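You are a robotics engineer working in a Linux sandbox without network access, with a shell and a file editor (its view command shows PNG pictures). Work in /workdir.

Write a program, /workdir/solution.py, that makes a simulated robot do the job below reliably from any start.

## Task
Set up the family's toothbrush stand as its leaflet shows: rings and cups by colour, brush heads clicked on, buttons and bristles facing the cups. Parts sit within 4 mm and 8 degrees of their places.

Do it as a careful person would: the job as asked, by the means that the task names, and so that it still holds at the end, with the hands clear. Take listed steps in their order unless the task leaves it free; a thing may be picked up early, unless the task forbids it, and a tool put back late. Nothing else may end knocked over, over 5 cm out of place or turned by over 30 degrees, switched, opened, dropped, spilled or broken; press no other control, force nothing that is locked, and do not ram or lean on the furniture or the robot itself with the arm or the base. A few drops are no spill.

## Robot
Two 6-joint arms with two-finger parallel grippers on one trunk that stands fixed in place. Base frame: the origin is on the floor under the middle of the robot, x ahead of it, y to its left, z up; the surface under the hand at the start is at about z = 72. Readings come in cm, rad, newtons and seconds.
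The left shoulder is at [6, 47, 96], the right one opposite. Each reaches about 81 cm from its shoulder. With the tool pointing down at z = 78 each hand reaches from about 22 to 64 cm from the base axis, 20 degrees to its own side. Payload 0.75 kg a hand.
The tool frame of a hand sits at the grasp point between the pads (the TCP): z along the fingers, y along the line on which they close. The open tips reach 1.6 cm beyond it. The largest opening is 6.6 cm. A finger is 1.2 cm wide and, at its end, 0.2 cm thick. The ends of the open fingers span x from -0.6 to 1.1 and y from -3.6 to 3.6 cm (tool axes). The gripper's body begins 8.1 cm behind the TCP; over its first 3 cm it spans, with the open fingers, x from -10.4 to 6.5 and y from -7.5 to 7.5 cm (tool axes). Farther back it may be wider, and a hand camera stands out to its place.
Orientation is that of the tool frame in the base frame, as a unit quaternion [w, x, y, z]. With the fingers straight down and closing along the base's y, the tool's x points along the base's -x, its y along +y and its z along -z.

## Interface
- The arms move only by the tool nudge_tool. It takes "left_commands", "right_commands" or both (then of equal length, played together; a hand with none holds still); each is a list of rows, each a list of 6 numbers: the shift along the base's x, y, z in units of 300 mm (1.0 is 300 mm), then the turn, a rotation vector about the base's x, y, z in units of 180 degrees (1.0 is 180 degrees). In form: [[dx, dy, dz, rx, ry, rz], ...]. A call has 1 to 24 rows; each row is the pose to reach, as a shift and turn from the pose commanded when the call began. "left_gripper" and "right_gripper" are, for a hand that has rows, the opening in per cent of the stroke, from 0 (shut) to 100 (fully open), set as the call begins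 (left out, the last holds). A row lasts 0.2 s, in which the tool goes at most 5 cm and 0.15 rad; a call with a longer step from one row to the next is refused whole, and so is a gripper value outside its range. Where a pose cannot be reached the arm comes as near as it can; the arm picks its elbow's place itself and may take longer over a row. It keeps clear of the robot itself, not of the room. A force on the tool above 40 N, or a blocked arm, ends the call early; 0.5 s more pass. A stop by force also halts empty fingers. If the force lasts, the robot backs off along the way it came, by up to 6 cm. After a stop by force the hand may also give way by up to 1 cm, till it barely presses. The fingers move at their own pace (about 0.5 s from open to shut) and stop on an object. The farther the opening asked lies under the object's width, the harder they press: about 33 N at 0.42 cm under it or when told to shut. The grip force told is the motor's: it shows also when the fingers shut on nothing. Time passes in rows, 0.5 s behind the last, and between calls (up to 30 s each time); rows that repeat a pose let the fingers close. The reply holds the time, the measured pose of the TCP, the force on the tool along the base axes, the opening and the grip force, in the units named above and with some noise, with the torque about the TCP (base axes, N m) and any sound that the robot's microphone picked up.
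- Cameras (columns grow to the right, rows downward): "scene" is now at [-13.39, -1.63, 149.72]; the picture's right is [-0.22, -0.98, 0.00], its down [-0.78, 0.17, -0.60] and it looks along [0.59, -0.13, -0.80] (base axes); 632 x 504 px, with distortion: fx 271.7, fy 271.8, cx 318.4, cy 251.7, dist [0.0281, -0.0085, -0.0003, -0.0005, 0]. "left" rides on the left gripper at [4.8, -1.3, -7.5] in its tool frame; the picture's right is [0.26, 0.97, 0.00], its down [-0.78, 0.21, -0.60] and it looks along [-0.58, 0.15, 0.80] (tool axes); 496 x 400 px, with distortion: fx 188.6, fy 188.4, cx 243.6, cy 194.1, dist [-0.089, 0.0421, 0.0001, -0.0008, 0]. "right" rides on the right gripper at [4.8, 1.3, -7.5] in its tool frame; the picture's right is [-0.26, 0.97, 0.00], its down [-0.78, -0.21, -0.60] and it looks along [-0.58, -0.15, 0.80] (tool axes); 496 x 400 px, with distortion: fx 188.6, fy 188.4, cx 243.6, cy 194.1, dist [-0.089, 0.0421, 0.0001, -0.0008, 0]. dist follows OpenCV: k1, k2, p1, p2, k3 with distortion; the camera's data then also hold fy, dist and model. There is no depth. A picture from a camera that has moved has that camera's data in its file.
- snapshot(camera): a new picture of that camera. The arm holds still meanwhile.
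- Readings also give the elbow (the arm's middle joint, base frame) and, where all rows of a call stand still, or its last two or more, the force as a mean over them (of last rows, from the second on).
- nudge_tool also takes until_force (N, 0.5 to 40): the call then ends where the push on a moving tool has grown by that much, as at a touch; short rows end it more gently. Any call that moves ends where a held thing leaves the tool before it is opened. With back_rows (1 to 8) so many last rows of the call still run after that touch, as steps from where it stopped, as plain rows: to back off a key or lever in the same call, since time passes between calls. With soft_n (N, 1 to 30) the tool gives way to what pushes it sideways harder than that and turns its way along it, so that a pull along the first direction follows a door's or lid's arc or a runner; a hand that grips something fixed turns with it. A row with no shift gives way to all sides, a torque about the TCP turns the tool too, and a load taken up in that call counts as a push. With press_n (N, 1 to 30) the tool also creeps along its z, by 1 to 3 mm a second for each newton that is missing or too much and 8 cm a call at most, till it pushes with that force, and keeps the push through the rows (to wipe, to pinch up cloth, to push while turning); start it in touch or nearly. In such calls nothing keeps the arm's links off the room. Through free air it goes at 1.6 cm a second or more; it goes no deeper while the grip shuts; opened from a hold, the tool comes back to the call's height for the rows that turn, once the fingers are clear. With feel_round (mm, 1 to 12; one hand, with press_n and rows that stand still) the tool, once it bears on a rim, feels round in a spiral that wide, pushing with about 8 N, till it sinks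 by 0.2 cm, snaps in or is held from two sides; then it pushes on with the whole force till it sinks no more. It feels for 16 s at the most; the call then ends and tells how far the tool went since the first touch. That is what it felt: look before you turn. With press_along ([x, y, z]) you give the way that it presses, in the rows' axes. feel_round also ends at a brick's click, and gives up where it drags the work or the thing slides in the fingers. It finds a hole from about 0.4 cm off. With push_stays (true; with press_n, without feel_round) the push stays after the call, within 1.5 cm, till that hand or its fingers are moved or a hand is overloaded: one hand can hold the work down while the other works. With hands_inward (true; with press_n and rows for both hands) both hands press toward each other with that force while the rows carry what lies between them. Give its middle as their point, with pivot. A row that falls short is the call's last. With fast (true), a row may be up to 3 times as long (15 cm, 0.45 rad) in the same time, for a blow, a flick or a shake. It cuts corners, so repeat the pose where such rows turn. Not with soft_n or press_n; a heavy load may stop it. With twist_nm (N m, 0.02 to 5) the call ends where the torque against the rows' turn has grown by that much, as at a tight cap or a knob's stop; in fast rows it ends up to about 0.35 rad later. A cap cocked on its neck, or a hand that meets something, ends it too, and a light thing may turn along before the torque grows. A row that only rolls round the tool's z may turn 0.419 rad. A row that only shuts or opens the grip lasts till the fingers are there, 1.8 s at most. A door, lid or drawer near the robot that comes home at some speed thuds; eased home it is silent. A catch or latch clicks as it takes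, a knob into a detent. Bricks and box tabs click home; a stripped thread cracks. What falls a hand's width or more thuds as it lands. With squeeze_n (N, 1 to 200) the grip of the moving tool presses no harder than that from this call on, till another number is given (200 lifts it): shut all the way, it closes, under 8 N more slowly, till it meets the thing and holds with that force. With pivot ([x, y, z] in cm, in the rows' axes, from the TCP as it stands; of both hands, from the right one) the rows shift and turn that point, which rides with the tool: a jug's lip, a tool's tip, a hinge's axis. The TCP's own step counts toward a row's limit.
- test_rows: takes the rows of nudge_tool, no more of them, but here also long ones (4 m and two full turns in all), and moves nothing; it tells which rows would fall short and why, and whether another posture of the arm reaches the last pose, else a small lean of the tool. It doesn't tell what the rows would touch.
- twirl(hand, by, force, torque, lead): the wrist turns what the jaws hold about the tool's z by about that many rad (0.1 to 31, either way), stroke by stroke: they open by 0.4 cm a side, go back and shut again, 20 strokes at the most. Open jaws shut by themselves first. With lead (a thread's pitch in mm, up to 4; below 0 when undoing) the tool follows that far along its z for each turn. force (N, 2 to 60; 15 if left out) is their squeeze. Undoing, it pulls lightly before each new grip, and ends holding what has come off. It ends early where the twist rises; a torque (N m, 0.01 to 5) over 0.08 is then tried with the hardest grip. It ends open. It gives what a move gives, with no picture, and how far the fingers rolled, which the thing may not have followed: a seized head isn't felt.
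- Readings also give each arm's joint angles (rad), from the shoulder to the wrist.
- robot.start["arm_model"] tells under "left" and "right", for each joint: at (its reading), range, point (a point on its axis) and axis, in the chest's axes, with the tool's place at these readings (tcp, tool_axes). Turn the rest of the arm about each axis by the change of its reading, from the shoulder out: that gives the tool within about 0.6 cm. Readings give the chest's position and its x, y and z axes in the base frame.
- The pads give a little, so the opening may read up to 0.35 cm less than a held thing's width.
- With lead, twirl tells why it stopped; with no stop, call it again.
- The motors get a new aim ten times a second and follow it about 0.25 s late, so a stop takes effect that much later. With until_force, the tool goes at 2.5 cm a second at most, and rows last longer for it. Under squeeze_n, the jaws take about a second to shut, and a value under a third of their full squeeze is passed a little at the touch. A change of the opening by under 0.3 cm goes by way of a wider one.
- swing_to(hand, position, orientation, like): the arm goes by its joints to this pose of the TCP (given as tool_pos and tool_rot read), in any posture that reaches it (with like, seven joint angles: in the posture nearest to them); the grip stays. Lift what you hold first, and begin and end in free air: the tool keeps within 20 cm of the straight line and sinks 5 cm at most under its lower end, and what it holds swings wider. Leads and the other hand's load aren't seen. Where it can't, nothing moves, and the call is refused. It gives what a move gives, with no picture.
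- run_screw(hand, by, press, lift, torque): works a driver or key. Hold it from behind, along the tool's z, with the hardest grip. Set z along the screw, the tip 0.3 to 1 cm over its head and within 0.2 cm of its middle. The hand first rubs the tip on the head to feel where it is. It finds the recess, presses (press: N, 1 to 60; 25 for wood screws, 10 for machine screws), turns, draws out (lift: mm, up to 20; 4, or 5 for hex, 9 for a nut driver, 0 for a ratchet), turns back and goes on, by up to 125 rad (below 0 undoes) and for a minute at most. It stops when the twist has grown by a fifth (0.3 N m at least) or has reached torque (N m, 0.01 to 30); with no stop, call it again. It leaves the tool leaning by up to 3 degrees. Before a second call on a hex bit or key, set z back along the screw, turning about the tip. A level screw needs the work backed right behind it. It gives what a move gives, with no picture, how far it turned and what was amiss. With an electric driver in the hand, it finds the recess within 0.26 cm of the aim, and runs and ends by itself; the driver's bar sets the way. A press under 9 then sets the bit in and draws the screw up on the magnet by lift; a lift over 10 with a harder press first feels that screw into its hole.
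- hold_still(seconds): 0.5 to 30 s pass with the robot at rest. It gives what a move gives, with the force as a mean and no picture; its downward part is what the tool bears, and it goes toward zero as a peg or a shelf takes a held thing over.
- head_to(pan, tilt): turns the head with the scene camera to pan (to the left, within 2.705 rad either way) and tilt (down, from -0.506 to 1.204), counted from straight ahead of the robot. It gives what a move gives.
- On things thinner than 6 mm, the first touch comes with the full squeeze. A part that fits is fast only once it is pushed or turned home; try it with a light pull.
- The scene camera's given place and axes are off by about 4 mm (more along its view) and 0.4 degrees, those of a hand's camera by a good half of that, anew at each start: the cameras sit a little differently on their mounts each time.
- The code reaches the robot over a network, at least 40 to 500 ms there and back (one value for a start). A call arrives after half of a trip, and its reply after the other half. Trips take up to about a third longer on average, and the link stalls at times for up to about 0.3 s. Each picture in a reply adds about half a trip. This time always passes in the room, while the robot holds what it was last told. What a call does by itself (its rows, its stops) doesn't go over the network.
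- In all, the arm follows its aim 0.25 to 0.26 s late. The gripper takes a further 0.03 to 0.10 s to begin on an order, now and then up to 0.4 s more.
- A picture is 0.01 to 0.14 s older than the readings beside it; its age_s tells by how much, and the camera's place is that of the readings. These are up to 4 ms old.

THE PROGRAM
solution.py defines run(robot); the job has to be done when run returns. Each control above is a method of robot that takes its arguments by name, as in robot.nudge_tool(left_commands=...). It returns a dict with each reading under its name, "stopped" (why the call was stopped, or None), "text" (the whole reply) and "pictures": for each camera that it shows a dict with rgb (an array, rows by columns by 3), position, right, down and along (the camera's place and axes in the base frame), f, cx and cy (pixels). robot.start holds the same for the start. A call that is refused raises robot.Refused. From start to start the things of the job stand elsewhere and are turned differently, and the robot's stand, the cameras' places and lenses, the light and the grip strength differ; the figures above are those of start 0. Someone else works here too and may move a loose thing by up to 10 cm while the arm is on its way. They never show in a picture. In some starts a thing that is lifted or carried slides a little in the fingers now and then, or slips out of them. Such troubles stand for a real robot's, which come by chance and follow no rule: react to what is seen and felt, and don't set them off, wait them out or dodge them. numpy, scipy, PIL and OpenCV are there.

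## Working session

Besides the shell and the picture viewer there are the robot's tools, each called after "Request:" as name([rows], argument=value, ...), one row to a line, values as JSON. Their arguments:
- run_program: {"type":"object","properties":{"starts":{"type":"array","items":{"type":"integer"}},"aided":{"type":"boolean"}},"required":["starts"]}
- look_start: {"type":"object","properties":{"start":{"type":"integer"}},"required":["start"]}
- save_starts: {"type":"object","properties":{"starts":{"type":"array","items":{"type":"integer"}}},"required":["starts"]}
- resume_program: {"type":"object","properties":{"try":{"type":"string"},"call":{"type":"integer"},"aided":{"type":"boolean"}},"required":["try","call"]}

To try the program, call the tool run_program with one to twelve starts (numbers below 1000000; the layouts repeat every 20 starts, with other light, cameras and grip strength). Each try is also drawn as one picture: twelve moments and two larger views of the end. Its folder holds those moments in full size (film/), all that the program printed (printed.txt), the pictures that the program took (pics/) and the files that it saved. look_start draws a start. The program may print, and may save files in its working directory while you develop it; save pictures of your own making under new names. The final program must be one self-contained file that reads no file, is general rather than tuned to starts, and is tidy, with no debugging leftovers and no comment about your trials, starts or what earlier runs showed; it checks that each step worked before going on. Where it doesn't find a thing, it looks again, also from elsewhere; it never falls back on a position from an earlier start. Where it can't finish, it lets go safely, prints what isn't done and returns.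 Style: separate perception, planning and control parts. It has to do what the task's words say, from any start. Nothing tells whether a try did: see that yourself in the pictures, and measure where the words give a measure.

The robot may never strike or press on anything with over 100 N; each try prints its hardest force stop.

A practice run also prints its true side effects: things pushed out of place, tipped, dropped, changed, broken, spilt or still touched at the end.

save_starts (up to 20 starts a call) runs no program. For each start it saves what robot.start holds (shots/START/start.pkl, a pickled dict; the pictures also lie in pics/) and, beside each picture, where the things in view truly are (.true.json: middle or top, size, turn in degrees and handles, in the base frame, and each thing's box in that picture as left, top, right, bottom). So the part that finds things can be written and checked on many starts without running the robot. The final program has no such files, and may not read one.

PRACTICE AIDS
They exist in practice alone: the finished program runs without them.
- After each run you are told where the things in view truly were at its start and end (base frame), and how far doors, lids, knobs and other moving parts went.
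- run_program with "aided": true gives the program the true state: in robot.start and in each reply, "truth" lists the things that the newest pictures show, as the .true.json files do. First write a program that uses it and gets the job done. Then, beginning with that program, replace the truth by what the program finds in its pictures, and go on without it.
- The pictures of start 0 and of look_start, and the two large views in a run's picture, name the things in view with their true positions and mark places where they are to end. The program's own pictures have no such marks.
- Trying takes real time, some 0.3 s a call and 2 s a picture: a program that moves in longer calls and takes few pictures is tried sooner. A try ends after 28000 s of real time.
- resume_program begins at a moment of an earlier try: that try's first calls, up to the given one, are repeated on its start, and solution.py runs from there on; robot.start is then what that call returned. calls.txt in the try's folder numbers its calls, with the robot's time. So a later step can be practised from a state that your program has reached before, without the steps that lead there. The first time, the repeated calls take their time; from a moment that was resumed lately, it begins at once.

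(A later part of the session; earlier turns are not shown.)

```bash
cd /workdir; grep -v cand runs/015_start1/log.txt | grep -v "^   at [0-9]" | cut -c1-170 | head -330
```

```text
stand 0.3879863 0.47071719319503164
handle 1 left final 3.2 h13 t35 h-9 t35 53.0 41
   presence riY:4
   seen 0.55 mark 0.72 n 190 [-0.14  0.14  0.11] lean 0.7 turn 2.4
   at grasp [-1.2  0.2 -0.6]
   gripped 2.49 2.46 [-1.6  0.2 -0.9]
   held 0.67 n 156 spread 0.05 [-0.01  0.04 -0.01] [ 0.1 -0.7 -0.1] 2.49
   mark [(np.float64(2.6), np.float64(0.73))]
   goal fit 0.48 n 579 spread 0.04 [-0.09  0.26  0.08] [array([-0.  ,  0.01, -0.  ]), array([-0.04, -0.14,  0.1 ])]
   held 0.49 n 281 spread 0.03 [-0.19 -0.06  0.22] [ 0.3 -0.1 -0.2] 2.49
   mark [(np.float64(0.4), np.float64(0.87)), (np.float64(11.4), np.float64(0.47))]
   hover aside 0.54 above -0.06 lean 0.7 turn -0.2 117.0 60
   goal fit 0.48 n 591 spread 0.03 [-0.1   0.27  0.09] [array([-0.  ,  0.01, -0.  ]), array([-0.02, -0.16,  0.1 ])]
   held 0.52 n 285 spread 0.03 [ 0.19  0.04 -0.06] [-0.1  1.5  0.1] 2.49
   mark [(np.float64(1.0), np.float64(0.84)), (np.float64(11.4), np.float64(0.18))]
   hover aside 0.17 above -0.39 lean 1.6 turn 0.0 119.2 63
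   glide 0.75 [1.8 1.2 5.4] [-6.8  6.8 -1.8]
   glide 0.5 [ 1.5 -1.4  5.4] [-2.   3.2  0.8]
   glide 0.25 [ 1.9 -1.8  3.9] [ 2.5 -0.6  1.2]
   glide 0 [-0.1 -1.4 -7.7] [ 1.2 -1.2  1. ]
   down [ 0.6 -2.3 -0.8] [-2.   0.7 -0.7] 126.5 68
   goal fit 0.55 n 662 spread 0.12 [-0.11  0.08  0.16] [array([-0.08,  0.02,  0.09]), array([0.01, 0.03, 0.01])]
   seat 0.50 mark 0.90 aside 0.14 above 0.04 lean 0.6 turn -0.2 130.3 72
handle 2 right final 3.4 h-31 t50 h11 t50 130.3 72
   presence riY:4
   seen 0.51 mark 0.73 n 157 [ 0.05 -0.1   0.06] lean 0.2 turn -2.5
   at grasp [-1.1 -0.8  0.2]
   gripped 2.45 2.54 [-1.  -0.5 -0.1]
   held 0.57 n 121 spread 0.04 [ 0.1  -0.05 -0.16] [ 0.5  1.2 -0.6] 2.45
   mark [(np.float64(-2.4), np.float64(0.65))]
   goal fit 0.48 n 645 spread 0.03 [-0.06 -0.06  0.27] [array([-0.  ,  0.  ,  0.01]), array([ 0.04, -0.08, -0.17])]
   held 0.46 n 279 spread 0.02 [ 0.01 -0.01  0.13] [ 0.4 -1.4 -0.4] 2.45
   mark [(np.float64(-11.4), np.float64(0.57)), (np.float64(-40.6), np.float64(0.48))]
   hover aside 0.35 above -0.07 lean 1.5 turn -0.0 178.4 96
   goal fit 0.47 n 639 spread 0.03 [-0.07 -0.07  0.27] [array([-0.  ,  0.  ,  0.01]), array([ 0.04, -0.08, -0.15])]
   held 0.51 n 279 spread 0.02 [-0.02  0.08  0.  ] [-0.3  0.   0.4] 2.45
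   mark [(np.float64(-12.1), np.float64(0.57)), (np.float64(-40.6), np.float64(0.47))]
   hover aside 0.21 above -0.51 lean 0.5 turn -0.0 181.2 99
   goal fit 0.47 n 641 spread 0.03 [-0.09 -0.08  0.26] [array([-0.  , -0.  ,  0.01]), array([ 0.08, -0.06, -0.13])]
   held 0.50 n 279 spread 0.02 [ 0.01  0.01 -0.02] [-0.1  0.1  0.1] 2.45
   mark [(np.float64(-11.8), np.float64(0.57)), (np.float64(-40.6), np.float64(0.5))]
   hover aside 0.11 above 0.01 lean 0.0 turn -0.2 183.7 102
   glide 0.75 [ 1.5 -2.1  5.9] [-4.2 -5.9  0.9]
   glide 0.5 [0.6 1.5 1.5] [-4.6 -5.5  1.7]
   glide 0.25 [1.3 0.5 3.5] [-1.7 -2.2  1.2]
   glide 0 [-1.2 -0.2 -9.2] [-3.6 -3.5  1.4]
   down [1.1 0.8 1.8] [-2.3 -2.6 -0.3] 190.9 107
   goal fit 0.46 n 726 spread 0.12 [ 0.01 -0.09  0.07] [array([ 0.03, -0.02,  0.09]), array([-0.03, -0.03, -0.05])]
   seat 0.55 mark 0.73 aside 0.08 above -0.12 lean 1.0 turn 0.4 194.7 111
handle 0 left final 0.6 h-75 t35 h-59 t35 194.7 111
   presence riY:4
   seen 0.59 mark 0.65 n 177 [-0.03  0.27  0.09] lean 0.2 turn -0.8
   at grasp [ 0.   0.6 -1. ]
   gripped 2.49 2.54 [ 0.1  0.7 -1.1]
   held 0.71 n 125 spread 0.03 [-0.09  0.06  0.1 ] [ 0.1 -0.  -0. ] 2.49
   mark [(np.float64(-4.9), np.float64(0.69))]
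   goal fit 0.40 n 741 spread 0.04 [0.16 0.1  0.01] [array([0., 0., 0.]), array([ 0.04, -0.06, -0.05])]
   held 0.48 n 272 spread 0.02 [-0.05 -0.01  0.08] [ 0.2  0.  -0.1] 2.49
   mark [(np.float64(-1.7), np.float64(0.71)), (np.float64(21.0), np.float64(0.64))]
   hover aside 0.21 above 0.08 lean 0.2 turn 0.5 236.3 133
   glide 0.75 [-0.4  0.1  4.6] [-4.9  1.8  1.4]
   glide 0.5 [-1.3  1.3 -0.8] [-5.7  2.9  0.8]
   glide 0.25 [1.8 1.1 0.1] [-7.   3.8  1.7]
   glide 0 [ 4.7 -1.3  2.6] [-5.6  3.4  6.8]
   again [ 6.  -2.7 19.7] [-7.5  4.4 10.3]
   wiggled [11.  -8.1 19.8] [ 7.4 -3.7  6.6]
   goal fit 0.41 n 710 spread 0.04 [ 0.13  0.09 -0.01] [array([0., 0., 0.]), array([ 0.09, -0.01, -0.06])]
   held 0.47 n 280 spread 0.02 [-0.04 -0.04 -0.12] [ 0.1  0.8 -0.1] 2.49
   mark [(np.float64(-5.6), np.float64(0.76)), (np.float64(16.4), np.float64(0.67))]
   hover aside 0.29 above -0.29 lean 1.3 turn -0.4 251.5 143
   glide 0.75 [0.8 1.  5.5] [-6.7  3.7 -0.9]
   glide 0.5 [1.9 1.1 4.1] [-5.9  2.8  1.2]
   glide 0.25 [ 1.8 -0.7  2.3] [-2.3  1.5  0.9]
   glide 0 [ 5.5 -2.7  3.7] [-4.9  2.5  7.9]
   again [ 6.8 -3.9 21.3] [-4.7  4.2 12. ]
   wiggled [11.6 -8.1 21. ] [ 5.4 -3.2  8.1]
   goal fit 0.40 n 719 spread 0.04 [0.15 0.13 0.03] [array([0., 0., 0.]), array([ 0.05, -0.1 , -0.07])]
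   held 0.48 n 282 spread 0.02 [ 0.13 -0.01 -0.15] [ 0.1  2.2 -0.1] 2.49
   mark [(np.float64(-5.7), np.float64(0.77)), (np.float64(12.5), np.float64(0.71))]
   hover aside 0.53 above -0.13 lean 2.5 turn -0.2 266.6 153
   goal fit 0.39 n 750 spread 0.04 [0.14 0.09 0.  ] [array([0., 0., 0.]), array([ 0.08, -0.03, -0.05])]
   held 0.48 n 278 spread 0.02 [-0.01 -0.02  0.02] [ 0.  -0.2 -0. ] 2.49
   mark [(np.float64(-6.2), np.float64(0.74)), (np.float64(12.6), np.float64(0.71))]
   hover aside 0.02 above 0.02 lean 0.1 turn -0.1 269.5 156
   glide 0.75 [0.9 1.9 5. ] [-5.2  3.2  0.3]
   glide 0.5 [1.9 0.9 2.3] [-5.5  2.9  0.6]
   glide 0.25 [ 1.8 -0.8  1.5] [-5.1  3.3  2.1]
   glide 0 [ 5.3 -2.6  4. ] [-4.8  3.   8.7]
   again [ 6.  -4.4 21.1] [-5.6  3.5  9.5]
   wiggled [10.9 -9.3 21.5] [ 6.  -1.9  7.5]
   goal fit 0.40 n 734 spread 0.04 [0.1  0.13 0.03] [array([-0.,  0.,  0.]), array([ 0.13, -0.03, -0.08])]
   held 0.46 n 286 spread 0.02 [ 0.16  0.04 -0.04] [-0.1  1.   0.1] 2.49
   mark [(np.float64(-5.8), np.float64(0.73)), (np.float64(15.0), np.float64(0.71))]
   hover aside 0.22 above -0.19 lean 1.2 turn -0.1 285.0 166
   glide 0.75 [4.4 0.7 8.7] [-3.9  2.   1.6]
   glide 0.5 [ 5.3 -1.5  5.5] [ 1.9 -0.9  2.1]
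   glide 0.25 [-0.  -0.3 -0.4] [ 2.6 -0.4  1.1]
   glide 0 [-1.7 -0.7 -6.3] [-0.5  0.9  1.8]
   down [-1.4 -1.6  0.5] [-5.8  3.1  0.9] 292.5 171
   goal fit 0.40 n 717 spread 0.12 [0.13 0.14 0.01] [array([-0.04,  0.11,  0.07]), array([ 0.12, -0.02, -0.07])]
   seat 0.50 mark 0.68 aside 0.22 above 0.03 lean 0.9 turn -2.0 296.2 175
handle 3 right final 2.5 h104 t35 h51 t35 296.2 175
   presence riY:3
   seen 0.64 mark 0.75 n 190 [ 0.02 -0.23  0.14] lean 0.3 turn 3.0
   at grasp [ 0.5  0.3 -0.1]
   gripped 2.5 2.46 [ 0.4  0.3 -0.2]
   held 0.69 n 153 spread 0.06 [-0.07 -0.04 -0.04] [ 0.7 -1.  -0.4] 2.5
   mark [(np.float64(5.4), np.float64(0.78))]
   goal fit 0.41 n 869 spread 0.04 [-0.11  0.08  0.05] [array([-0.,  0.,  0.]), array([-0.05, -0.03,  0.01])]
   held 0.50 n 272 spread 0.03 [-0.12 -0.08  0.15] [ 0.2  0.2 -0.2] 2.47
   mark [(np.float64(0.7), np.float64(0.91)), (np.float64(-0.9), np.float64(0.87))]
   hover aside 0.38 above 0.16 lean 0.1 turn -0.1 344.5 200
   goal fit 0.33 n 863 spread 0.04 [-0.07 -0.11  0.12] [array([ 0., -0.,  0.]), array([-0.12,  0.03, -0.01])]
   held 0.54 n 275 spread 0.03 [0.11 0.13 0.02] [-0.4  0.3  0.3] 2.47
   mark [(np.float64(5.4), np.float64(0.78)), (np.float64(-1.7), np.float64(0.76))]
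   hover aside 0.20 above -0.51 lean 0.8 turn -0.1 347.2 203
   goal fit 0.40 n 857 spread 0.04 [-0.12  0.07  0.05] [array([-0.,  0.,  0.]), array([-0.02, -0.04, -0.01])]
   held 0.53 n 274 spread 0.03 [-0.01  0.04  0.01] [-0.1 -0.1  0.1] 2.47
   mark [(np.float64(5.4), np.float64(0.78)), (np.float64(-2.0), np.float64(0.77))]
   hover aside 0.15 above -0.14 lean 0.1 turn -0.5 349.7 206
   glide 0.75 [ 0.6 -2.5  4. ] [-5.7 -3.8 -1.9]
   glide 0.5 [-0.  -0.2  3.8] [-6.  -3.6  0.2]
   glide 0.25 [ 0.2 -0.7  0.5] [-7.2 -5.   0.3]
   glide 0 [ 0.6  1.1 -6.1] [-2.8 -3.5  0.6]
   down [1.9 1.3 0. ] [-3.2 -2.5 -0.8] 357.2 211
   goal fit 0.42 n 880 spread 0.12 [-0.02  0.06 -0.01] [array([0.  , 0.06, 0.01]), array([-0.02, -0.02, -0.01])]
   seat 0.55 mark 0.88 aside 0.21 above 0.01 lean 1.2 turn -0.8 361.4 215
pink ring 1 left final 2.3 h40 t23 h-39 t25 361.4 215
   presence 
   seen 0.80 mark 0.00 n 83 [-0.19 -0.04  0.1 ] lean 4.3 turn 0.0
   at grasp [-0.5  1.   0.4]
   gripped 2.3 2.32 [-0.5  0.7  0.3]
   held 0.65 n 59 spread 0.10 [0.11 0.05 0.02] [-0.2  1.9  0.1] 2.3
   goal fit 0.49 n 311 spread 0.08 [-0.38  0.23  0.23] [array([-0.01,  0.  ,  0.  ]), array([ 0.2 ,  0.18, -0.  ])]
   held 0.64 n 94 spread 0.03 [-0.1   0.04  0.19] [ 0.3 -0.8 -0.2] 2.3
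   hover aside 0.60 above -0.26 lean 0.9 turn 0.0 408.3 238
   goal fit 0.47 n 303 spread 0.09 [-0.27  0.15  0.17] [array([-0.01,  0.  ,  0.  ]), array([ 0.15, -0.04, -0.06])]
   held 0.64 n 90 spread 0.03 [ 0.13 -0.03 -0.24] [-0.1  0.9  0.1] 2.3
   hover aside 0.43 above -0.07 lean 1.3 turn 0.0 410.7 241
   goal fit 0.49 n 307 spread 0.08 [-0.23  0.12  0.11] [array([-0.  ,  0.01,  0.  ]), array([ 0.01, -0.44,  0.1 ])]
   held 0.62 n 94 spread 0.03 [-0.11  0.02  0.19] [ 0.3 -0.8 -0.2] 2.3
   hover aside 0.24 above 0.07 lean 1.2 turn 0.0 413.0 244
   down [ 0.7 -1.1 -0.9] [ 3.3 -2.  -0.7] 420.8 247
   goal fit 0.50 n 248 spread 0.14 [-0.1  -0.16  0.17] [array([ 0.05,  0.07, -0.03]), array([-0.12, -0.13,  0.13])]
   seat 0.45 mark 1.00 aside 0.32 above -0.07 lean 0.8 turn 0.0 424.5 251
green ring 2 right final 1.1 h-20 t34 h41 t35 424.5 251
   presence riY:4
STOP None t: 443.3 left_tool_pos: [30.42, 41.88, 100.23] left_tool_rot: [0.094, 0.321, 0.942, 0.0] left_contact_force: [-0.7, 0.5, -0.3] left_ft_torque: [-0.03, 0.03, 0.0
Trying again: the arm was stopped: out of reach.
green ring 2 right final 1.1 h-20 t34 h41 t35 444.1 260
   presence riY:4
   seen 0.81 mark 0.00 n 84 [-0.1  -0.05  0.25] lean 4.9 turn 0.0
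   at grasp [ 1.  -1.5 -0.1]
   gripped 2.23 2.32 [ 1.2 -1.7  0.2]
   held 0.71 n 52 spread 0.12 [-0.18  0.1  -0.14] [ 0.1 -2.3 -0.1] 2.23
   goal fit 0.47 n 311 spread 0.08 [-0.32 -0.35  0.53] [array([-0.01, -0.  ,  0.01]), array([ 0.14, -0.09, -0.05])]
   held 0.67 n 86 spread 0.03 [-0.01  0.01  0.08] [ 0.1 -0.9 -0.1] 2.23
   hover aside 0.61 above -0.52 lean 1.1 turn 0.0 481.5 281
   goal fit 0.48 n 306 spread 0.09 [-0.29 -0.33  0.52] [array([-0.01, -0.  ,  0.01]), array([ 0.09,  0.06, -0.12])]
   held 0.71 n 86 spread 0.03 [ 0.01 -0.01 -0.05] [ 0.3  0.4 -0.2] 2.23
   hover aside 0.21 above -0.43 lean 0.9 turn 0.0 483.8 284
   goal fit 0.51 n 309 spread 0.08 [-0.27 -0.29  0.48] [array([-0.01, -0.  ,  0.01]), array([ 0.08,  0.07, -0.11])]
   held 0.68 n 84 spread 0.03 [ 0.01  0.   -0.04] [ 0.1 -0.3 -0. ] 2.23
   hover aside 0.03 above -0.00 lean 0.3 turn 0.0 485.9 287
   down [ 2.4  1.  -0.8] [2.1 2.1 0.1] 493.6 290
   goal fit 0.48 n 243 spread 0.14 [-0.06  0.07  0.22] [array([ 0.07, -0.15,  0.03]), array([-0.13,  0.21,  0.11])]
   seat 0.58 mark 1.00 aside 0.07 above -0.08 lean 1.1 turn 0.0 497.4 294
blue ring 0 left final 1.6 h-40 t25 h-29 t25 497.4 294
   presence 
   seen 0.76 mark 0.00 n 83 [-0.09  0.08 -0.  ] lean 0.5 turn 0.0
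   at grasp [ 1.  -0.2 -0.2]
   gripped 2.32 2.32 [ 1.8 -0.5  0.2]
   held 0.76 n 60 spread 0.10 [-0.1   0.06  0.02] [ 0.  -1.7 -0. ] 2.32
   goal fit 0.43 n 318 spread 0.09 [-0.05  0.3   0.28] [array([-0.,  0.,  0.]), array([ 0.24, -0.01, -0.02])]
   held 0.66 n 90 spread 0.04 [-0.04  0.    0.03] [ 0.2  1.7 -0.1] 2.32
   hover aside 0.35 above -0.10 lean 1.5 turn 0.0 544.0 316
   goal fit 0.47 n 317 spread 0.09 [ 0.23  0.2  -0.01] [array([ 0.01,  0.01, -0.  ]), array([-0.22, -0.22,  0.12])]
   held 0.68 n 91 spread 0.04 [-0.04  0.    0.09] [ 0.1 -0.1 -0.1] 2.32
   hover aside 0.23 above 0.11 lean 0.4 turn 0.0 546.7 319
   down [ 1.9 -1.1  0.3] [-0.4  1.4  2.9] 554.2 322
   goal fit 0.58 n 265 spread 0.15 [0.1  0.14 0.09] [array([-0.1 ,  0.11,  0.05]), array([ 0.13, -0.02,  0.  ])]
   seat 0.62 mark 1.00 aside 0.02 above -0.02 lean 0.5 turn 0.0 558.0 326
yellow ring 3 right final 1.7 h30 t25 h31 t25 558.0 326
   presence 
   seen 0.81 mark 0.00 n 84 [ 0.05 -0.01  0.05] lean 0.1 turn 0.0
   at grasp [ 0.5  0.8 -0.6]
   gripped 2.22 2.32 [ 0.2  0.4 -0.9]
   held 0.76 n 56 spread 0.11 [ 0.09  0.09 -0.2 ] [-0.2  0.1  0. ] 2.22
   goal fit 0.49 n 324 spread 0.08 [-0.3  -0.05  0.35] [array([-0.01,  0.  ,  0.01]), array([ 0.11, -0.1 , -0.19])]
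   held 0.66 n 82 spread 0.04 [ 0.08  0.02 -0.09] [ 0.2  1.1 -0.1] 2.22
   hover aside 0.33 above -0.01 lean 0.7 turn 0.0 598.6 346
   goal fit 0.47 n 323 spread 0.09 [-0.28 -0.05  0.3 ] [array([-0.01,  0.  ,  0.01]), array([ 0.11, -0.12, -0.18])]
   held 0.66 n 84 spread 0.04 [-0.02 -0.01  0.01] [ 0.2 -0.1 -0.1] 2.22
   hover aside 0.17 above -0.11 lean 0.1 turn 0.0 601.0 349
   down [-0.8 -1.2 -1.6] [1.  0.6 0.1] 608.2 352
   goal fit 0.53 n 256 spread 0.15 [-0.16  0.11  0.13] [array([-0.06, -0.1 ,  0.1 ]), array([-0.07,  0.19, -0.01])]
   seat 0.64 mark 1.00 aside 0.07 above -0.04 lean 1.5 turn 0.0 612.0 356
head 1 left final 0.6 h-12 t35 h-29 t35 612.0 356
   presence 
   seen 0.59 mark 0.85 n 64 [-0.09  0.06 -0.05] lean 0.1 turn -0.8
   at grasp [ 0.8 -0.6  1. ]
   gripped 1.26 1.38 [-0.1  0.2  0.1]
   held 0.65 n 37 spread 0.11 [-0.02  0.11  0.25] [-0.4 -4.8  0.2] 1.26
   mark [(np.float64(4.7), np.float64(0.43))]
   goal fit 0.44 n 265 spread 0.11 [ 0.07 -0.03  0.14] [array([ 0., -0.,  0.]), array([-0.09,  0.16,  0.04])]
   held 0.63 n 81 spread 0.04 [ 0.16 -0.03 -0.23] [ 0.7  6.  -0.5] 1.26
   mark [(np.float64(15.9), np.float64(0.79)), (np.float64(31.0), np.float64(0.66))]
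   hover aside 0.33 above 0.19 lean 5.7 turn -0.2 661.4 381
   goal fit 0.50 n 249 spread 0.10 [-0.08  0.07  0.27] [array([-0.  ,  0.01,  0.  ]), array([-0.06, -0.29,  0.  ])]
   held 0.66 n 80 spread 0.03 [-0.3   0.09  0.02] [-0.7 -0.8  0.5] 1.26
   mark [(np.float64(30.8), np.float64(0.45)), (np.float64(-10.6), np.float64(0.77))]
   hover aside 0.56 above -0.04 lean 1.2 turn -0.1 665.3 384
   goal fit 0.54 n 253 spread 0.09 [-0.23  0.1   0.04] [array([-0.,  0., -0.]), array([ 0.1 , -0.19,  0.09])]
   held 0.72 n 82 spread 0.03 [ 0.26 -0.04  0.1 ] [ 0.2  0.2 -0.1] 1.26
   mark [(np.float64(4.8), np.float64(0.71)), (np.float64(-10.6), np.float64(0.89))]
   hover aside 0.03 above -0.15 lean 0.1 turn -0.3 668.0 387
   glide 0.75 [0.4 2.3 2.1] [-0.2  0.  -0.6]
   glide 0.5 [-0.4  2.   4.6] [-6.3  6.5 -0.6]
   glide 0.25 [-0.   0.2  0.9] [-6.9  6.9 -0.7]
   glide 0 [ 2.1 -1.9 -3.3] [-1.5  2.2  1.6]
   again [ 2.6 -2.1 10.9] [-1.7  1.7  1.1]
   down [ 5.  -4.4  7.5] [ 3.1 -3.5  3. ] 676.8 393
   press 4 [-3.   2.2 -3.6] [-2.1  2.   6.4] [ 0.  1.  2.  3. 17. 10.] {} False
   press 8 [-4.5  1.7 -4.6] [ 2.2 -1.8  9.1] [-1.  0.  5. 17. 16.  6.] {} False
   press 12 [-6.8  4.6 -8.9] [ 4.8 -3.1 12. ] [-1.  2. 10. 13. 28. 13.] {'heard': 'snap'} False
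   press 16 [-7.8  5.8 -9.3] [ 2.5 -0.6 15.1] [-3.  3.  5. 27. 42. 11.] {} False
   press 20 [ -8.5   6.5 -10.1] [ 3.8 -1.7 18.2] [-4.  2.  9. 31. 43. 14.] {} False
   press 25 [ -9.9   6.9 -11. ] [ 2.6  0.  25. ] [-6.  2.  8. 43. 50. 11.] {} False
   goal fit 0.54 n 213 spread 0.15 [-0.16  0.04  0.05] [array([-0.13,  0.06,  0.02]), array([ 0.02, -0.05,  0.01])]
   seat 0.68 mark 0.63 aside 0.04 above -0.16 lean 0.7 turn 11.9 689.4 404
Trying again: the head doesn't sit right.
head 1 left final 0.4 h-27 t34 h-39 t35 689.4 404
   presence 
   seen 0.65 mark 0.54 n 64 [-0.25  0.   -0.  ] lean 0.4 turn 45.0
Trying again: the head isn't where it was.
head 1 left final 0.4 h-37 t35 h-49 t35 766.2 455
   presence 
   seen 0.69 mark 0.54 n 63 [-0.04  0.12  0.02] lean 0.3 turn 38.0
Trying again: the head isn't where it was.
head 1 left final 0.4 h-32 t35 h-49 t35 855.1 505
   presence 
   seen 0.58 mark 0.47 n 62 [-0.15  0.16  0.  ] lean 0.1 turn 35.9
Trying again: the head isn't where it was.
head 1 left final 0.4 h-26 t36 h-49 t35 944.0 556
   presence 
   seen 0.68 mark 0.42 n 63 [-0.13  0.13  0.01] lean 0.1 turn 35.9
Trying again: the head isn't where it was.
head 2 left final 8.2 h9 t50 h-39 t50 1034.2 607
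   presence 
   seen 0.54 mark 0.81 n 65 [-0.15  0.   -0.04] lean 0.4 turn -4.5
   at grasp [-0.7 -1.   0.1]
   gripped 1.25 1.09 [-0.7  0.  -0.5]
   held 0.68 n 48 spread 0.15 [-0.04  0.01  0.34] [ 1.1 -9.1 -1. ] 1.25
   mark [(np.float64(-28.6), np.float64(0.0))]
   goal fit 0.49 n 184 spread 0.08 [-0.28  0.15  0.43] [array([-0.  ,  0.  ,  0.01]), array([ 0.02,  0.11, -0.08])]
   held 0.71 n 103 spread 0.03 [0.09 0.01 0.07] [ 0.6  6.9 -0.7] 1.25
   mark [(np.float64(-28.6), np.float64(0.0)), (np.float64(29.8), np.float64(0.22))]
   hover aside 0.30 above -0.46 lean 7.2 turn 0.4 1086.8 626
   goal fit 0.53 n 166 spread 0.08 [-0.1   0.01  0.19] [array([-0.,  0.,  0.]), array([ 0.09, -0.09,  0.09])]
   held 0.77 n 102 spread 0.03 [-0.01  0.   -0.18] [-0.1  0.   0.1] 1.24
   mark [(np.float64(-28.6), np.float64(0.0)), (np.float64(0.7), np.float64(0.94))]
   hover aside 0.27 above -0.08 lean 0.2 turn -0.0 1091.9 629
   glide 0.75 [-0.4  2.  11.2] [-7.3  9.2 -1.4]
   glide 0.5 [0.7 1.4 0.3] [-7.2  8.5 -0.6]
   glide 0.25 [ 1.   1.3 -0.5] [-7.3  8.4  0.6]
   glide 0 [ 2.4 -3.1 -1.7] [ 0.1 -1.   1.2]
   again [ 3.6 -5.1 15.7] [ 6.2 -6.   5.2]
   goal fit 0.53 n 167 spread 0.08 [-0.1   0.04  0.24] [array([-0.,  0.,  0.]), array([ 0.1 , -0.09,  0.04])]
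   held 0.77 n 102 spread 0.03 [ 0.01  0.   -0.01] [-0.   0.2  0. ] 1.24
   mark [(np.float64(-28.6), np.float64(0.0)), (np.float64(1.4), np.float64(0.92))]
   hover aside 0.24 above -0.25 lean 0.5 turn -0.3 1102.0 638
   glide 0.75 [ 0.2 -0.5 10.4] [-7.6  9.6 -0.5]
   glide 0.5 [ 3.1 -1.7  8.4] [ 1.7 -1.9  2.3]
   glide 0.25 [ 2.   2.3 -2.6] [ 2.9 -2.2  1.8]
   glide 0 [ 0.4  1.3 -6.4] [-0.5  2.1  1.5]
   down [ 1.2 -1.4  5.6] [-1.7  1.8  1.5] 1109.8 643
   press 4 [-1.6  1.2 -1.6] [-1.2  1.   5.1] [ 0. -1.  1.  4. 11.  1.] {} False
   press 8 [-2.   1.9 -2.8] [ 3.8 -3.6  9.2] [-1.  0. -1. 15. 17.  1.] {} False
   press 12 [-5.1  3.3 -7.2] [ 2.7 -2.5 12.3] [-1.  1.  3. 25. 29.  8.] {'heard': 'snap'} False
   press 16 [-6.6  4.2 -7.5] [ 0.1 -0.6 15.9] [-2. -1.  2. 39. 40.  4.] {} False
   press 20 [-7.9  5.2 -7.4] [-0.7  0.2 19.9] [-4. -3.  1. 56. 51. -8.] {} False
   press 25 [-8.7  5.6 -8.2] [ 7.  -8.3 25.7] [-5. -2. -2. 63. 59. -4.] {} False
   goal fit 0.43 n 173 spread 0.15 [-0.13 -0.04  0.21] [array([-0.05, -0.  ,  0.06]), array([-0.03, -0.01,  0.08])]
   seat 0.56 mark 0.86 aside 0.17 above -0.12 lean 1.2 turn -1.3 1122.6 654
head 0 left final 0.6 h-103 t24 h-69 t25 1122.6 654
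   presence 
   seen 0.49 mark 0.94 n 62 [0.09 0.1  0.01] lean 0.1 turn 7.9
   at grasp [-1.5  0.3 -0.5]
   gripped 1.25 1.38 [0.5 0.4 0.1]
   held 0.68 n 31 spread 0.13 [-0.18  0.06  0.11] [ 0.2 -7.6 -0.1] 1.25
   mark [(np.float64(-28.6), np.float64(0.0))]
   goal fit 0.41 n 261 spread 0.10 [-0.    0.34  0.29] [array([-0.,  0.,  0.]), array([ 0.13,  0.02, -0.01])]
   held 0.61 n 61 spread 0.04 [-0.01  0.02  0.01] [-0.   0.3  0. ] 1.25
   mark [(np.float64(-28.6), np.float64(0.0)), (np.float64(-28.6), np.float64(0.0))]
   hover aside 0.29 above -0.25 lean 0.4 turn -0.2 1170.8 676
   glide 0.75 [-1.  -0.2  1.5] [-5.2  4.1 -0.9]
   glide 0.5 [ 0.4 -0.   4.9] [-4.7  2.9 -0.2]
   glide 0.25 [ 2.8 -0.   4.7] [-0.5  0.8  1.4]
   glide 0 [ 3.5  0.5 -5. ] [ 4.  -1.9  6.1]
   down [ 7.  -2.9 13. ] [-3.8  1.1  6.8] 1178.4 681
   press 4 [ 0.5  1.1 -0.3] [ 4.  -2.1  8.7] [-0.  1. -1. -5.  1. -0.] {} False
   press 8 [-1.3  3.3 -0.5] [-0.3 -0.1 12.1] [  0.  -2.   2. -12.  11.   0.] {} False
   press 12 [-1.1  6.3 -0.8] [-4.3  0.8 14.9] [  0.  -1.  -1. -26.  20.   0.] {} False
   press 16 [ -3.3   8.9 -11.4] [ 4.8 -3.8 14.3] [  2.  10.  10. -37.  18.   0.] {} False
   press 20 [ -4.3  10.6 -11.8] [-3.2 -0.2 15.4] [  6.   9.   9. -54.  26.   5.] {} False
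   press 25 [ -4.6  12.6 -12.8] [ 3.6 -3.8 20.5] [  8.   7.  15. -70.  25.   5.] {} False
   goal fit 0.45 n 233 spread 0.16 [ 0.09 -0.05  0.01] [array([ 0.05, -0.1 , -0.06]), array([0.04, 0.09, 0.06])]
   seat 0.56 mark 0.67 aside 0.03 above -0.12 lean 2.2 turn 12.1 1191.3 692
Trying again: the head doesn't sit right.
head 0 left final 0.1 h-47 t33 h-59 t35 1191.3 692
Trying again: no way was found for the left arm.
head 0 left final 0.1 h-47 t33 h-59 t35 1199.3 694
Trying again: no way was found for the left arm.
head 0 left final 0.1 h-47 t33 h-59 t35 1199.3 694
Trying again: no way was found for the left arm.
head 0 left final 0.1 h-47 t33 h-59 t35 1199.3 694
Trying again: no way was found for the left arm.
head 3 right final 0.6 h-10 t35 h1 t35 1199.3 694
   presence 
   seen 0.63 mark 0.81 n 63 [ 0.09 -0.04 -0.01] lean 0.1 turn -2.2
   at grasp [-0.   1.  -0.3]
   gripped 1.31 1.38 [-0.   0.9 -0.4]
   held 0.79 n 38 spread 0.12 [-0.11  0.07  0.11] [-0.2 -3.7  0.1] 1.31
   mark [(np.float64(-4.6), np.float64(0.53))]
   goal fit 0.52 n 272 spread 0.09 [-0.25  0.05  0.29] [array([-0.  , -0.  ,  0.01]), array([ 0.04,  0.27, -0.09])]
   held 0.68 n 60 spread 0.05 [-0.01  0.02 -0.08] [ 0.4 -2.6 -0.2] 1.31
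   mark [(np.float64(-4.6), np.float64(0.52)), (np.float64(-28.6), np.float64(0.0))]
   hover aside 0.34 above -0.16 lean 2.6 turn -0.0 1273.5 717
   goal fit 0.53 n 265 spread 0.09 [-0.23  0.05  0.32] [array([-0.  , -0.  ,  0.01]), array([-0.  ,  0.31, -0.11])]
   held 0.69 n 59 spread 0.05 [ 0.08  0.   -0.17] [ 0.   1.5 -0. ] 1.31
```

```bash
cd /workdir; grep -v cand runs/015_start1/log.txt | grep -v "^   at [0-9]" | cut -c1-170 | tail -n +331 | uniq | grep -v "glide\|goal fit" | head -70; for k in 0 2 3 7 10; do echo == $k; grep -v "^  " runs/015_start$k/log.txt | cut -c1-100 | awk '{k=$1" "$2" "$3" "$4" "$5" "$6} k!=a && k!=b {print} {b=a;a=k}' | head -50; done
```

```text
   mark [(np.float64(-4.6), np.float64(0.71)), (np.float64(-28.6), np.float64(0.0))]
   hover aside 0.21 above 0.31 lean 1.6 turn -0.2 1276.3 720
   again [ 4.5  1.5 13.1] [3.3 2.  4.4]
   down [8.3 3.7 3. ] [5.  3.7 4. ] 1285.1 726
   press 4 [-1.5  1.2 -0.4] [1.8 2.1 9.6] [ 0. -3.  6.  9. -4.  0.] {} False
   press 8 [-4.3  2.  -2. ] [-2.8 -2.6 10.9] [-2. -2.  3. 33.  4. -7.] {} False
   press 12 [-6.6  2.  -5.1] [ 1.   0.7 15.4] [-3.  1.  4. 47. 10. -7.] {'heard': 'snap'} False
   press 16 [-8.9  1.2 -7.1] [-1.3 -2.6 18.6] [-7.  2.  2. 68. 21. -7.] {} False
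   press 20 [-8.5 -0.6 -7.4] [ 2.3 -0.4 24.1] [-15.  -1.   5.  87.  19. -13.] {} False
   press 25 [-9.4 -1.5 -7.9] [ 5.7 -1.2 31. ] [-19.  -2.   7. 103.  23. -11.] {} False
   seat 0.65 mark 0.84 aside 0.08 above -0.10 lean 0.7 turn -11.8 1298.1 737
Trying again: the head doesn't sit right.
head 3 right final 0.1 h19 t36 h31 t35 1298.1 737
   presence 
   seen 0.67 mark 0.56 n 64 [ 0.11  0.12 -0.01] lean 0.1 turn -28.0
Trying again: the head isn't where it was.
head 3 right final 0.1 h22 t35 h51 t35 1373.5 787
   presence 
   seen 0.68 mark 0.42 n 63 [0.03 0.13 0.04] lean 0.3 turn -44.0
Trying again: the head isn't where it was.
Trying again: no way was found for the right arm.
orange tube 0 right staged 8.8 h144 t25 h121 t25 1464.0 841
   presence 
   seen 0.61 mark 0.00 n 124 [-0.12  0.07  0.01] lean 0.1 turn -3.0
   at grasp [-1.1 -0.9  0.7]
   gripped 2.86 3.01 [-0.4 -0.8  0.5]
   held 0.51 n 87 spread 0.04 [ 0.17  0.03 -0.31] [-0.5  2.2 -3. ] 2.86
   held 0.69 n 87 spread 0.04 [-0.    0.02  0.  ] [0.1 0.  0.4] 2.86
   staged 0.71 [-0.07  0.22 -0.02]
orange tube 0 left final 8.0 h-31 t50 h-9 t50 1538.5 865
Trying again: no way was found for the right arm.
orange tube 0 left final 8.0 h-31 t50 h-9 t50 1538.5 865
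Trying again: no way was found for the right arm.
orange tube 0 left final 8.0 h-31 t50 h-9 t50 1538.5 865
Trying again: no way was found for the right arm.
pink cup 1 left final 0.4 h-150 t34 h-9 t35 1538.5 865
Trying again: no way was found for the right arm.
pink cup 1 left final 0.4 h-150 t34 h-9 t35 1538.5 865
Trying again: no way was found for the right arm.
pink cup 1 left final 0.4 h-150 t34 h-9 t35 1538.5 865
Trying again: no way was found for the right arm.
pink cup 1 left final 0.4 h-150 t34 h-9 t35 1538.5 865
Trying again: no way was found for the right arm.
pink cup 1 left final 0.4 h-150 t34 h-9 t35 1538.5 865
Trying again: no way was found for the right arm.
green cup 2 left final 1.9 h-110 t41 h-29 t42 1538.5 865
Trying again: no way was found for the right arm.
green cup 2 left final 1.9 h-110 t41 h-29 t42 1538.5 865
Trying again: no way was found for the right arm.
green cup 2 left final 1.9 h-110 t41 h-29 t42 1538.5 865
Trying again: no way was found for the right arm.
green cup 2 left final 1.9 h-110 t41 h-29 t42 1538.5 865
Trying again: no way was found for the right arm.
green cup 2 left final 1.9 h-110 t41 h-29 t42 1538.5 865
Trying again: no way was found for the right arm.
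blue cup 0 right staged 0.8 h120 t41 h11 t42 1538.5 865
Trying again: no way was found for the right arm.
blue cup 0 right staged 0.8 h120 t41 h11 t42 1538.5 865
Trying again: no way was found for the right arm.
blue cup 0 right staged 0.8 h120 t41 h11 t42 1538.5 865
Trying again: no way was found for the right arm.
blue cup 0 right staged 0.8 h120 t41 h11 t42 1538.5 865
Trying again: no way was found for the right arm.
blue cup 0 right staged 0.8 h120 t41 h11 t42 1538.5 865
Trying again: no way was found for the right arm.
yellow cup 3 right final 0.3 h-60 t35 h1 t35 1538.5 865
Trying again: no way was found for the right arm.
yellow cup 3 right final 0.3 h-60 t35 h1 t35 1538.5 865
Trying again: no way was found for the right arm.
yellow cup 3 right final 0.3 h-60 t35 h1 t35 1538.5 865
== 0
stand 0.35722384 0.42348367445764495
handle 1 left final 3.1 h13 t35 h-10 t35 152.3 81
handle 2 right final 3.3 h-30 t50 h10 t50 222.9 111
handle 0 left final 0.6 h-77 t35 h-60 t35 292.7 147
handle 3 right final 1.1 h74 t35 h20 t35 390.6 183
pink ring 1 left final 0.4 h10 t35 h-40 t35 462.1 222
STOP None t: 484.0 left_tool_pos: [23.4, 7.84, 81.3] left_tool_rot: [0.319, -0.07, 0.945, 0.03] left
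Trying again: the arm was stopped: out of reach.
pink ring 1 left final 0.4 h10 t35 h-40 t35 484.9 232
STOP None t: 491.4 left_tool_pos: [23.1, 7.84, 81.41] left_tool_rot: [0.318, -0.069, 0.945, 0.03] le
Trying again: the arm was stopped: out of reach.
pink ring 1 left final 0.4 h10 t35 h-40 t35 492.3 238
STOP None t: 498.8 left_tool_pos: [23.3, 7.79, 81.35] left_tool_rot: [0.318, -0.07, 0.945, 0.03] lef
Trying again: the arm was stopped: out of reach.
pink ring 1 left final 0.4 h10 t35 h-40 t35 499.8 244
STOP None t: 506.1 left_tool_pos: [23.22, 7.82, 81.36] left_tool_rot: [0.315, -0.071, 0.946, 0.032] 
Trying again: the arm was stopped: out of reach.
pink ring 1 left final 0.4 h10 t35 h-40 t35 507.1 250
STOP None t: 513.6 left_tool_pos: [23.3, 7.85, 81.34] left_tool_rot: [0.318, -0.071, 0.945, 0.031] l
Trying again: the arm was stopped: out of reach.
green ring 2 right final 0.7 h0 t35 h40 t35 514.5 256
STOP None t: 532.3 left_tool_pos: [30.17, 41.94, 100.27] left_tool_rot: [0.078, 0.312, 0.947, -0.019
Trying again: the arm was stopped: out of reach.
green ring 2 right final 0.7 h0 t35 h40 t35 533.3 265
STOP None t: 539.8 left_tool_pos: [30.18, 41.98, 100.24] left_tool_rot: [0.077, 0.312, 0.947, -0.019
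Trying again: the arm was stopped: out of reach.
green ring 2 right final 0.7 h0 t35 h40 t35 540.8 271
STOP None t: 547.4 left_tool_pos: [30.19, 41.99, 100.23] left_tool_rot: [0.077, 0.312, 0.947, -0.019
Trying again: the arm was stopped: out of reach.
green ring 2 right final 0.7 h0 t35 h40 t35 548.3 277
STOP None t: 555.1 left_tool_pos: [30.19, 41.99, 100.21] left_tool_rot: [0.077, 0.312, 0.947, -0.019
Trying again: the arm was stopped: out of reach.
green ring 2 right final 0.7 h0 t35 h40 t35 556.1 283
STOP None t: 562.8 left_tool_pos: [30.19, 42.0, 100.21] left_tool_rot: [0.077, 0.311, 0.947, -0.019]
Trying again: the arm was stopped: out of reach.
blue ring 0 left final 2.2 h1 t38 h-30 t25 563.8 289
STOP None t: 583.8 left_tool_pos: [24.39, -1.64, 81.61] left_tool_rot: [0.331, 0.026, 0.94, 0.079] l
Trying again: the arm was stopped: out of reach.
blue ring 0 left final 2.2 h1 t38 h-30 t25 584.7 298
STOP None t: 592.5 left_tool_pos: [24.33, -1.79, 81.61] left_tool_rot: [0.331, 0.027, 0.94, 0.081] l
Trying again: the arm was stopped: out of reach.
blue ring 0 left final 2.2 h1 t38 h-30 t25 593.5 304
STOP None t: 600.6 left_tool_pos: [24.36, -1.71, 81.57] left_tool_rot: [0.332, 0.029, 0.94, 0.077] l
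Trying again: the arm was stopped: out of reach.
blue ring 0 left final 2.2 h1 t38 h-30 t25 601.6 310
STOP None t: 609.3 left_tool_pos: [24.35, -1.63, 81.57] left_tool_rot: [0.332, 0.026, 0.939, 0.081] 
Trying again: the arm was stopped: out of reach.
blue ring 0 left final 2.2 h1 t38 h-30 t25 610.2 316
STOP None t: 618.2 left_tool_pos: [24.39, -1.81, 81.47] left_tool_rot: [0.332, 0.028, 0.939, 0.079] 
Trying again: the arm was stopped: out of reach.
== 2
stand 0.42510626 0.48061173359430476
handle 1 left final 3.2 h13 t35 h-10 t35 55.2 41
handle 2 right final 2.7 h-31 t50 h10 t50 129.9 70
handle 0 left final 0.6 h-77 t35 h-60 t35 190.7 103
handle 3 right final 0.9 h64 t35 h10 t35 279.9 138
pink ring 1 left final 1.2 h10 t35 h-40 t35 346.0 174
green ring 2 right final 1.9 h0 t33 h40 t35 410.4 206
STOP None t: 430.5 left_tool_pos: [29.71, 41.71, 100.0] left_tool_rot: [0.083, 0.272, 0.957, -0.055]
Trying again: the arm was stopped: out of reach.
green ring 2 right final 1.9 h0 t33 h40 t35 431.3 215
STOP None t: 439.3 left_tool_pos: [29.7, 41.71, 99.97] left_tool_rot: [0.083, 0.272, 0.957, -0.055] 
Trying again: the arm was stopped: out of reach.
green ring 2 right final 1.9 h0 t33 h40 t35 440.1 221
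STOP None t: 447.7 left_tool_pos: [29.69, 41.71, 99.96] left_tool_rot: [0.082, 0.272, 0.957, -0.055]
Trying again: the arm was stopped: out of reach.
green ring 2 right final 1.9 h0 t33 h40 t35 448.5 227
Trying again: the green ring isn't seen where it was.
green ring 2 right staged 6.0 h40 t0 h-110 t0 518.3 273
Trying again: no way was found for the right arm.
== 3
stand 0.43103004 0.5080991668309386
handle 1 left final 1.8 h32 t50 h10 t50 171.8 81
Trying again: the green ring isn't seen where it was.
handle 1 left final 1.8 h33 t50 h10 t50 278.7 128
handle 2 right final 5.9 h-19 t50 h20 t50 704.8 316
handle 2 right final 5.8 h-19 t50 h20 t50 1038.8 457
handle 2 right final 5.7 h-20 t50 h20 t50 1142.0 504
handle 0 left final 1.5 h15 t25 h30 t25 1250.1 551
handle 0 left final 1.4 h16 t25 h30 t25 1351.1 596
handle 0 left final 1.4 h15 t25 h30 t25 1563.5 686
handle 3 right final 1.9 h74 t35 h20 t35 1769.9 776
yellow ring 3 right final 2.4 h30 t30 h40 t35 1857.1 808
head 3 right final 4.6 h-8 t34 h0 t35 1927.0 837
Trying again: the green ring isn't seen where it was.
head 3 right final 4.9 h-6 t34 h0 t35 2022.7 884
head 3 right final 4.6 h3 t34 h10 t35 2126.7 931
head 3 right final 4.6 h-7 t34 h0 t35 2234.8 978
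head 3 right final 4.1 h1 t34 h10 t35 2336.4 1025
orange tube 0 right staged 2.5 h-51 t34 h-10 t35 2420.5 1062
Trying again: the green ring isn't seen where it was.
pink cup 1 left final 0.2 h60 t35 h0 t35 2947.5 1300
green cup 2 left final 0.8 h90 t35 h-70 t35 3459.3 1535
blue cup 0 right staged 1.5 h-40 t34 h50 t35 3986.7 1770
yellow cup 3 right final 0.6 h160 t34 h10 t35 4495.8 2005
== 7
stand 0.372069 0.45792033864662784
handle 1 left final 3.4 h24 t50 h0 t50 55.5 41
Trying again: the blue ring isn't seen where it was.
handle 1 left final 3.4 h14 t35 h-10 t35 160.8 89
handle 1 left final 3.4 h13 t35 h-10 t35 246.6 134
handle 1 left final 3.4 h14 t35 h-10 t35 329.8 179
handle 2 right final 11.2 h-20 t66 h20 t66 500.4 269
handle 2 right final 11.3 h-20 t67 h20 t66 591.9 316
handle 2 right final 11.2 h-20 t66 h20 t66 681.8 363
handle 2 right final 11.3 h-20 t66 h20 t66 779.9 410
handle 2 right final 11.2 h-20 t66 h20 t66 875.9 457
handle 0 left final 2.4 h-16 t25 h0 t25 975.1 504
handle 0 left final 2.3 h-17 t25 h0 t25 1065.0 549
handle 0 left final 2.4 h-17 t25 h0 t25 1249.5 639
handle 0 left final 2.3 h-17 t25 h0 t25 1341.1 684
handle 3 right final 3.9 h84 t42 h30 t42 1431.1 729
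yellow ring 3 right final 7.6 h30 t33 h40 t35 1502.8 758
head 3 right final 2.0 h10 t42 h20 t42 1567.5 795
Trying again: the blue ring isn't seen where it was.
head 3 right final 1.9 h14 t42 h30 t42 1646.1 843
head 3 right final 2.0 h9 t42 h20 t42 1737.1 890
head 3 right final 2.0 h10 t42 h20 t42 1829.0 937
head 3 right final 2.0 h9 t42 h20 t42 1917.1 984
orange tube 0 right staged 6.2 h74 t25 h10 t25 2007.3 1031
orange tube 0 left final 4.3 h-36 t42 h-20 t42 2063.6 1053
pink cup 1 left final 0.5 h80 t35 h-10 t35 2130.1 1088
green cup 2 left final 1.9 h-110 t35 h-40 t35 2195.9 1122
blue cup 0 right staged 2.7 h80 t31 h120 t35 2258.1 1154
blue cup 0 left final 2.5 h-60 t35 h-60 t35 2299.7 1175
yellow cup 3 right final 1.6 h160 t33 h50 t35 2361.8 1207
== 10
stand 0.49914655 0.5238972653095106
handle 1 left final 3.2 h13 t35 h-10 t35 140.1 81
handle 2 right final 2.8 h-30 t50 h10 t50 273.8 154
handle 0 left final 0.6 h-85 t35 h-70 t35 417.8 235
handle 3 right final 0.9 h65 t35 h10 t35 550.3 309
pink ring 1 left final 0.3 h0 t34 h-30 t35 722.5 403
green ring 2 right final 0.8 h-30 t32 h40 t35 863.5 476
STOP None t: 893.7 left_tool_pos: [30.71, 41.35, 100.29] left_tool_rot: [0.112, 0.294, 0.948, -0.044
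Trying again: the arm was stopped: out of reach.
green ring 2 right final 0.7 h-30 t35 h40 t35 958.5 525
blue ring 0 left final 0.5 h-20 t34 h-10 t35 1100.4 599
yellow ring 3 right final 0.6 h20 t33 h60 t35 1242.5 673
head 1 left final 0.5 h-13 t34 h-30 t35 1383.8 745
head 2 left final 7.3 h-11 t41 h-60 t42 1541.4 839
Trying again: the place is out of reach with this grasp.
head 2 left staged 2.8 None h-79 t35 1587.8 855
head 2 right final 0.7 h16 t34 h30 t35 1679.8 909
Trying again: the head isn't where it was.
head 2 right final 0.7 h17 t34 h30 t35 1773.7 961
head 2 right final 0.7 h14 t34 h30 t35 1869.7 1013
head 0 left final 1.2 h-121 t25 h-90 t25 1962.5 1065
head 3 right final 3.0 h-21 t34 h-20 t35 2135.7 1151
Trying again: no way was found for the right arm.
head 3 right final 3.1 h-20 t34 h-20 t35 2241.3 1198
Trying again: the head isn't where it was.
head 3 right final 3.4 h-7 t57 h-10 t58 2330.6 1250
head 3 right final 2.8 h-21 t34 h-20 t35 2418.7 1300
Trying again: no way was found for the right arm.
head 3 right final 3.0 h-20 t34 h-20 t35 2516.5 1347
Trying again: the head isn't where it was.
orange tube 0 right staged 7.3 h-61 t35 h20 t35 2607.2 1399
orange tube 0 left final 6.1 h13 t49 h-10 t50 2748.4 1466
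STOP None t: 2771.2 left_tool_pos: [26.76, 6.32, 82.43] left_tool_rot: [0.388, -0.115, 0.914, 0.033]
Trying again: the arm was stopped: out of reach.
orange tube 0 left final 6.1 h13 t49 h-10 t50 2837.0 1516
STOP None t: 2860.2 left_tool_pos: [26.73, 6.44, 82.37] left_tool_rot: [0.386, -0.112, 0.915, 0.028]
Trying again: the arm was stopped: out of reach.
orange tube 0 left final 6.1 h13 t49 h-10 t50 2926.3 1566
STOP None t: 2953.0 left_tool_pos: [26.75, 6.39, 82.42] left_tool_rot: [0.389, -0.11, 0.914, 0.031] 
Trying again: the arm was stopped: out of reach.
orange tube 0 left final 6.1 h13 t49 h-10 t50 3019.0 1616
STOP None t: 3041.8 left_tool_pos: [26.7, 6.34, 82.27] left_tool_rot: [0.385, -0.113, 0.916, 0.028] 
Trying again: the arm was stopped: out of reach.
pink cup 1 left final 0.4 h-160 t35 h-10 t35 3107.9 1666
green cup 2 left final 1.7 h70 t35 h-40 t35 3243.2 1739
Trying again: the place of the green cup isn't seen.
green cup 2 right final 1.0 h20 t35 h20 t35 3410.0 1829
Trying again: a cup wasn't found.
yellow cup 3 right final 0.8 h-70 t26 h50 t25 3858.1 2098
Trying again: the place of the yellow cup isn't seen.
```

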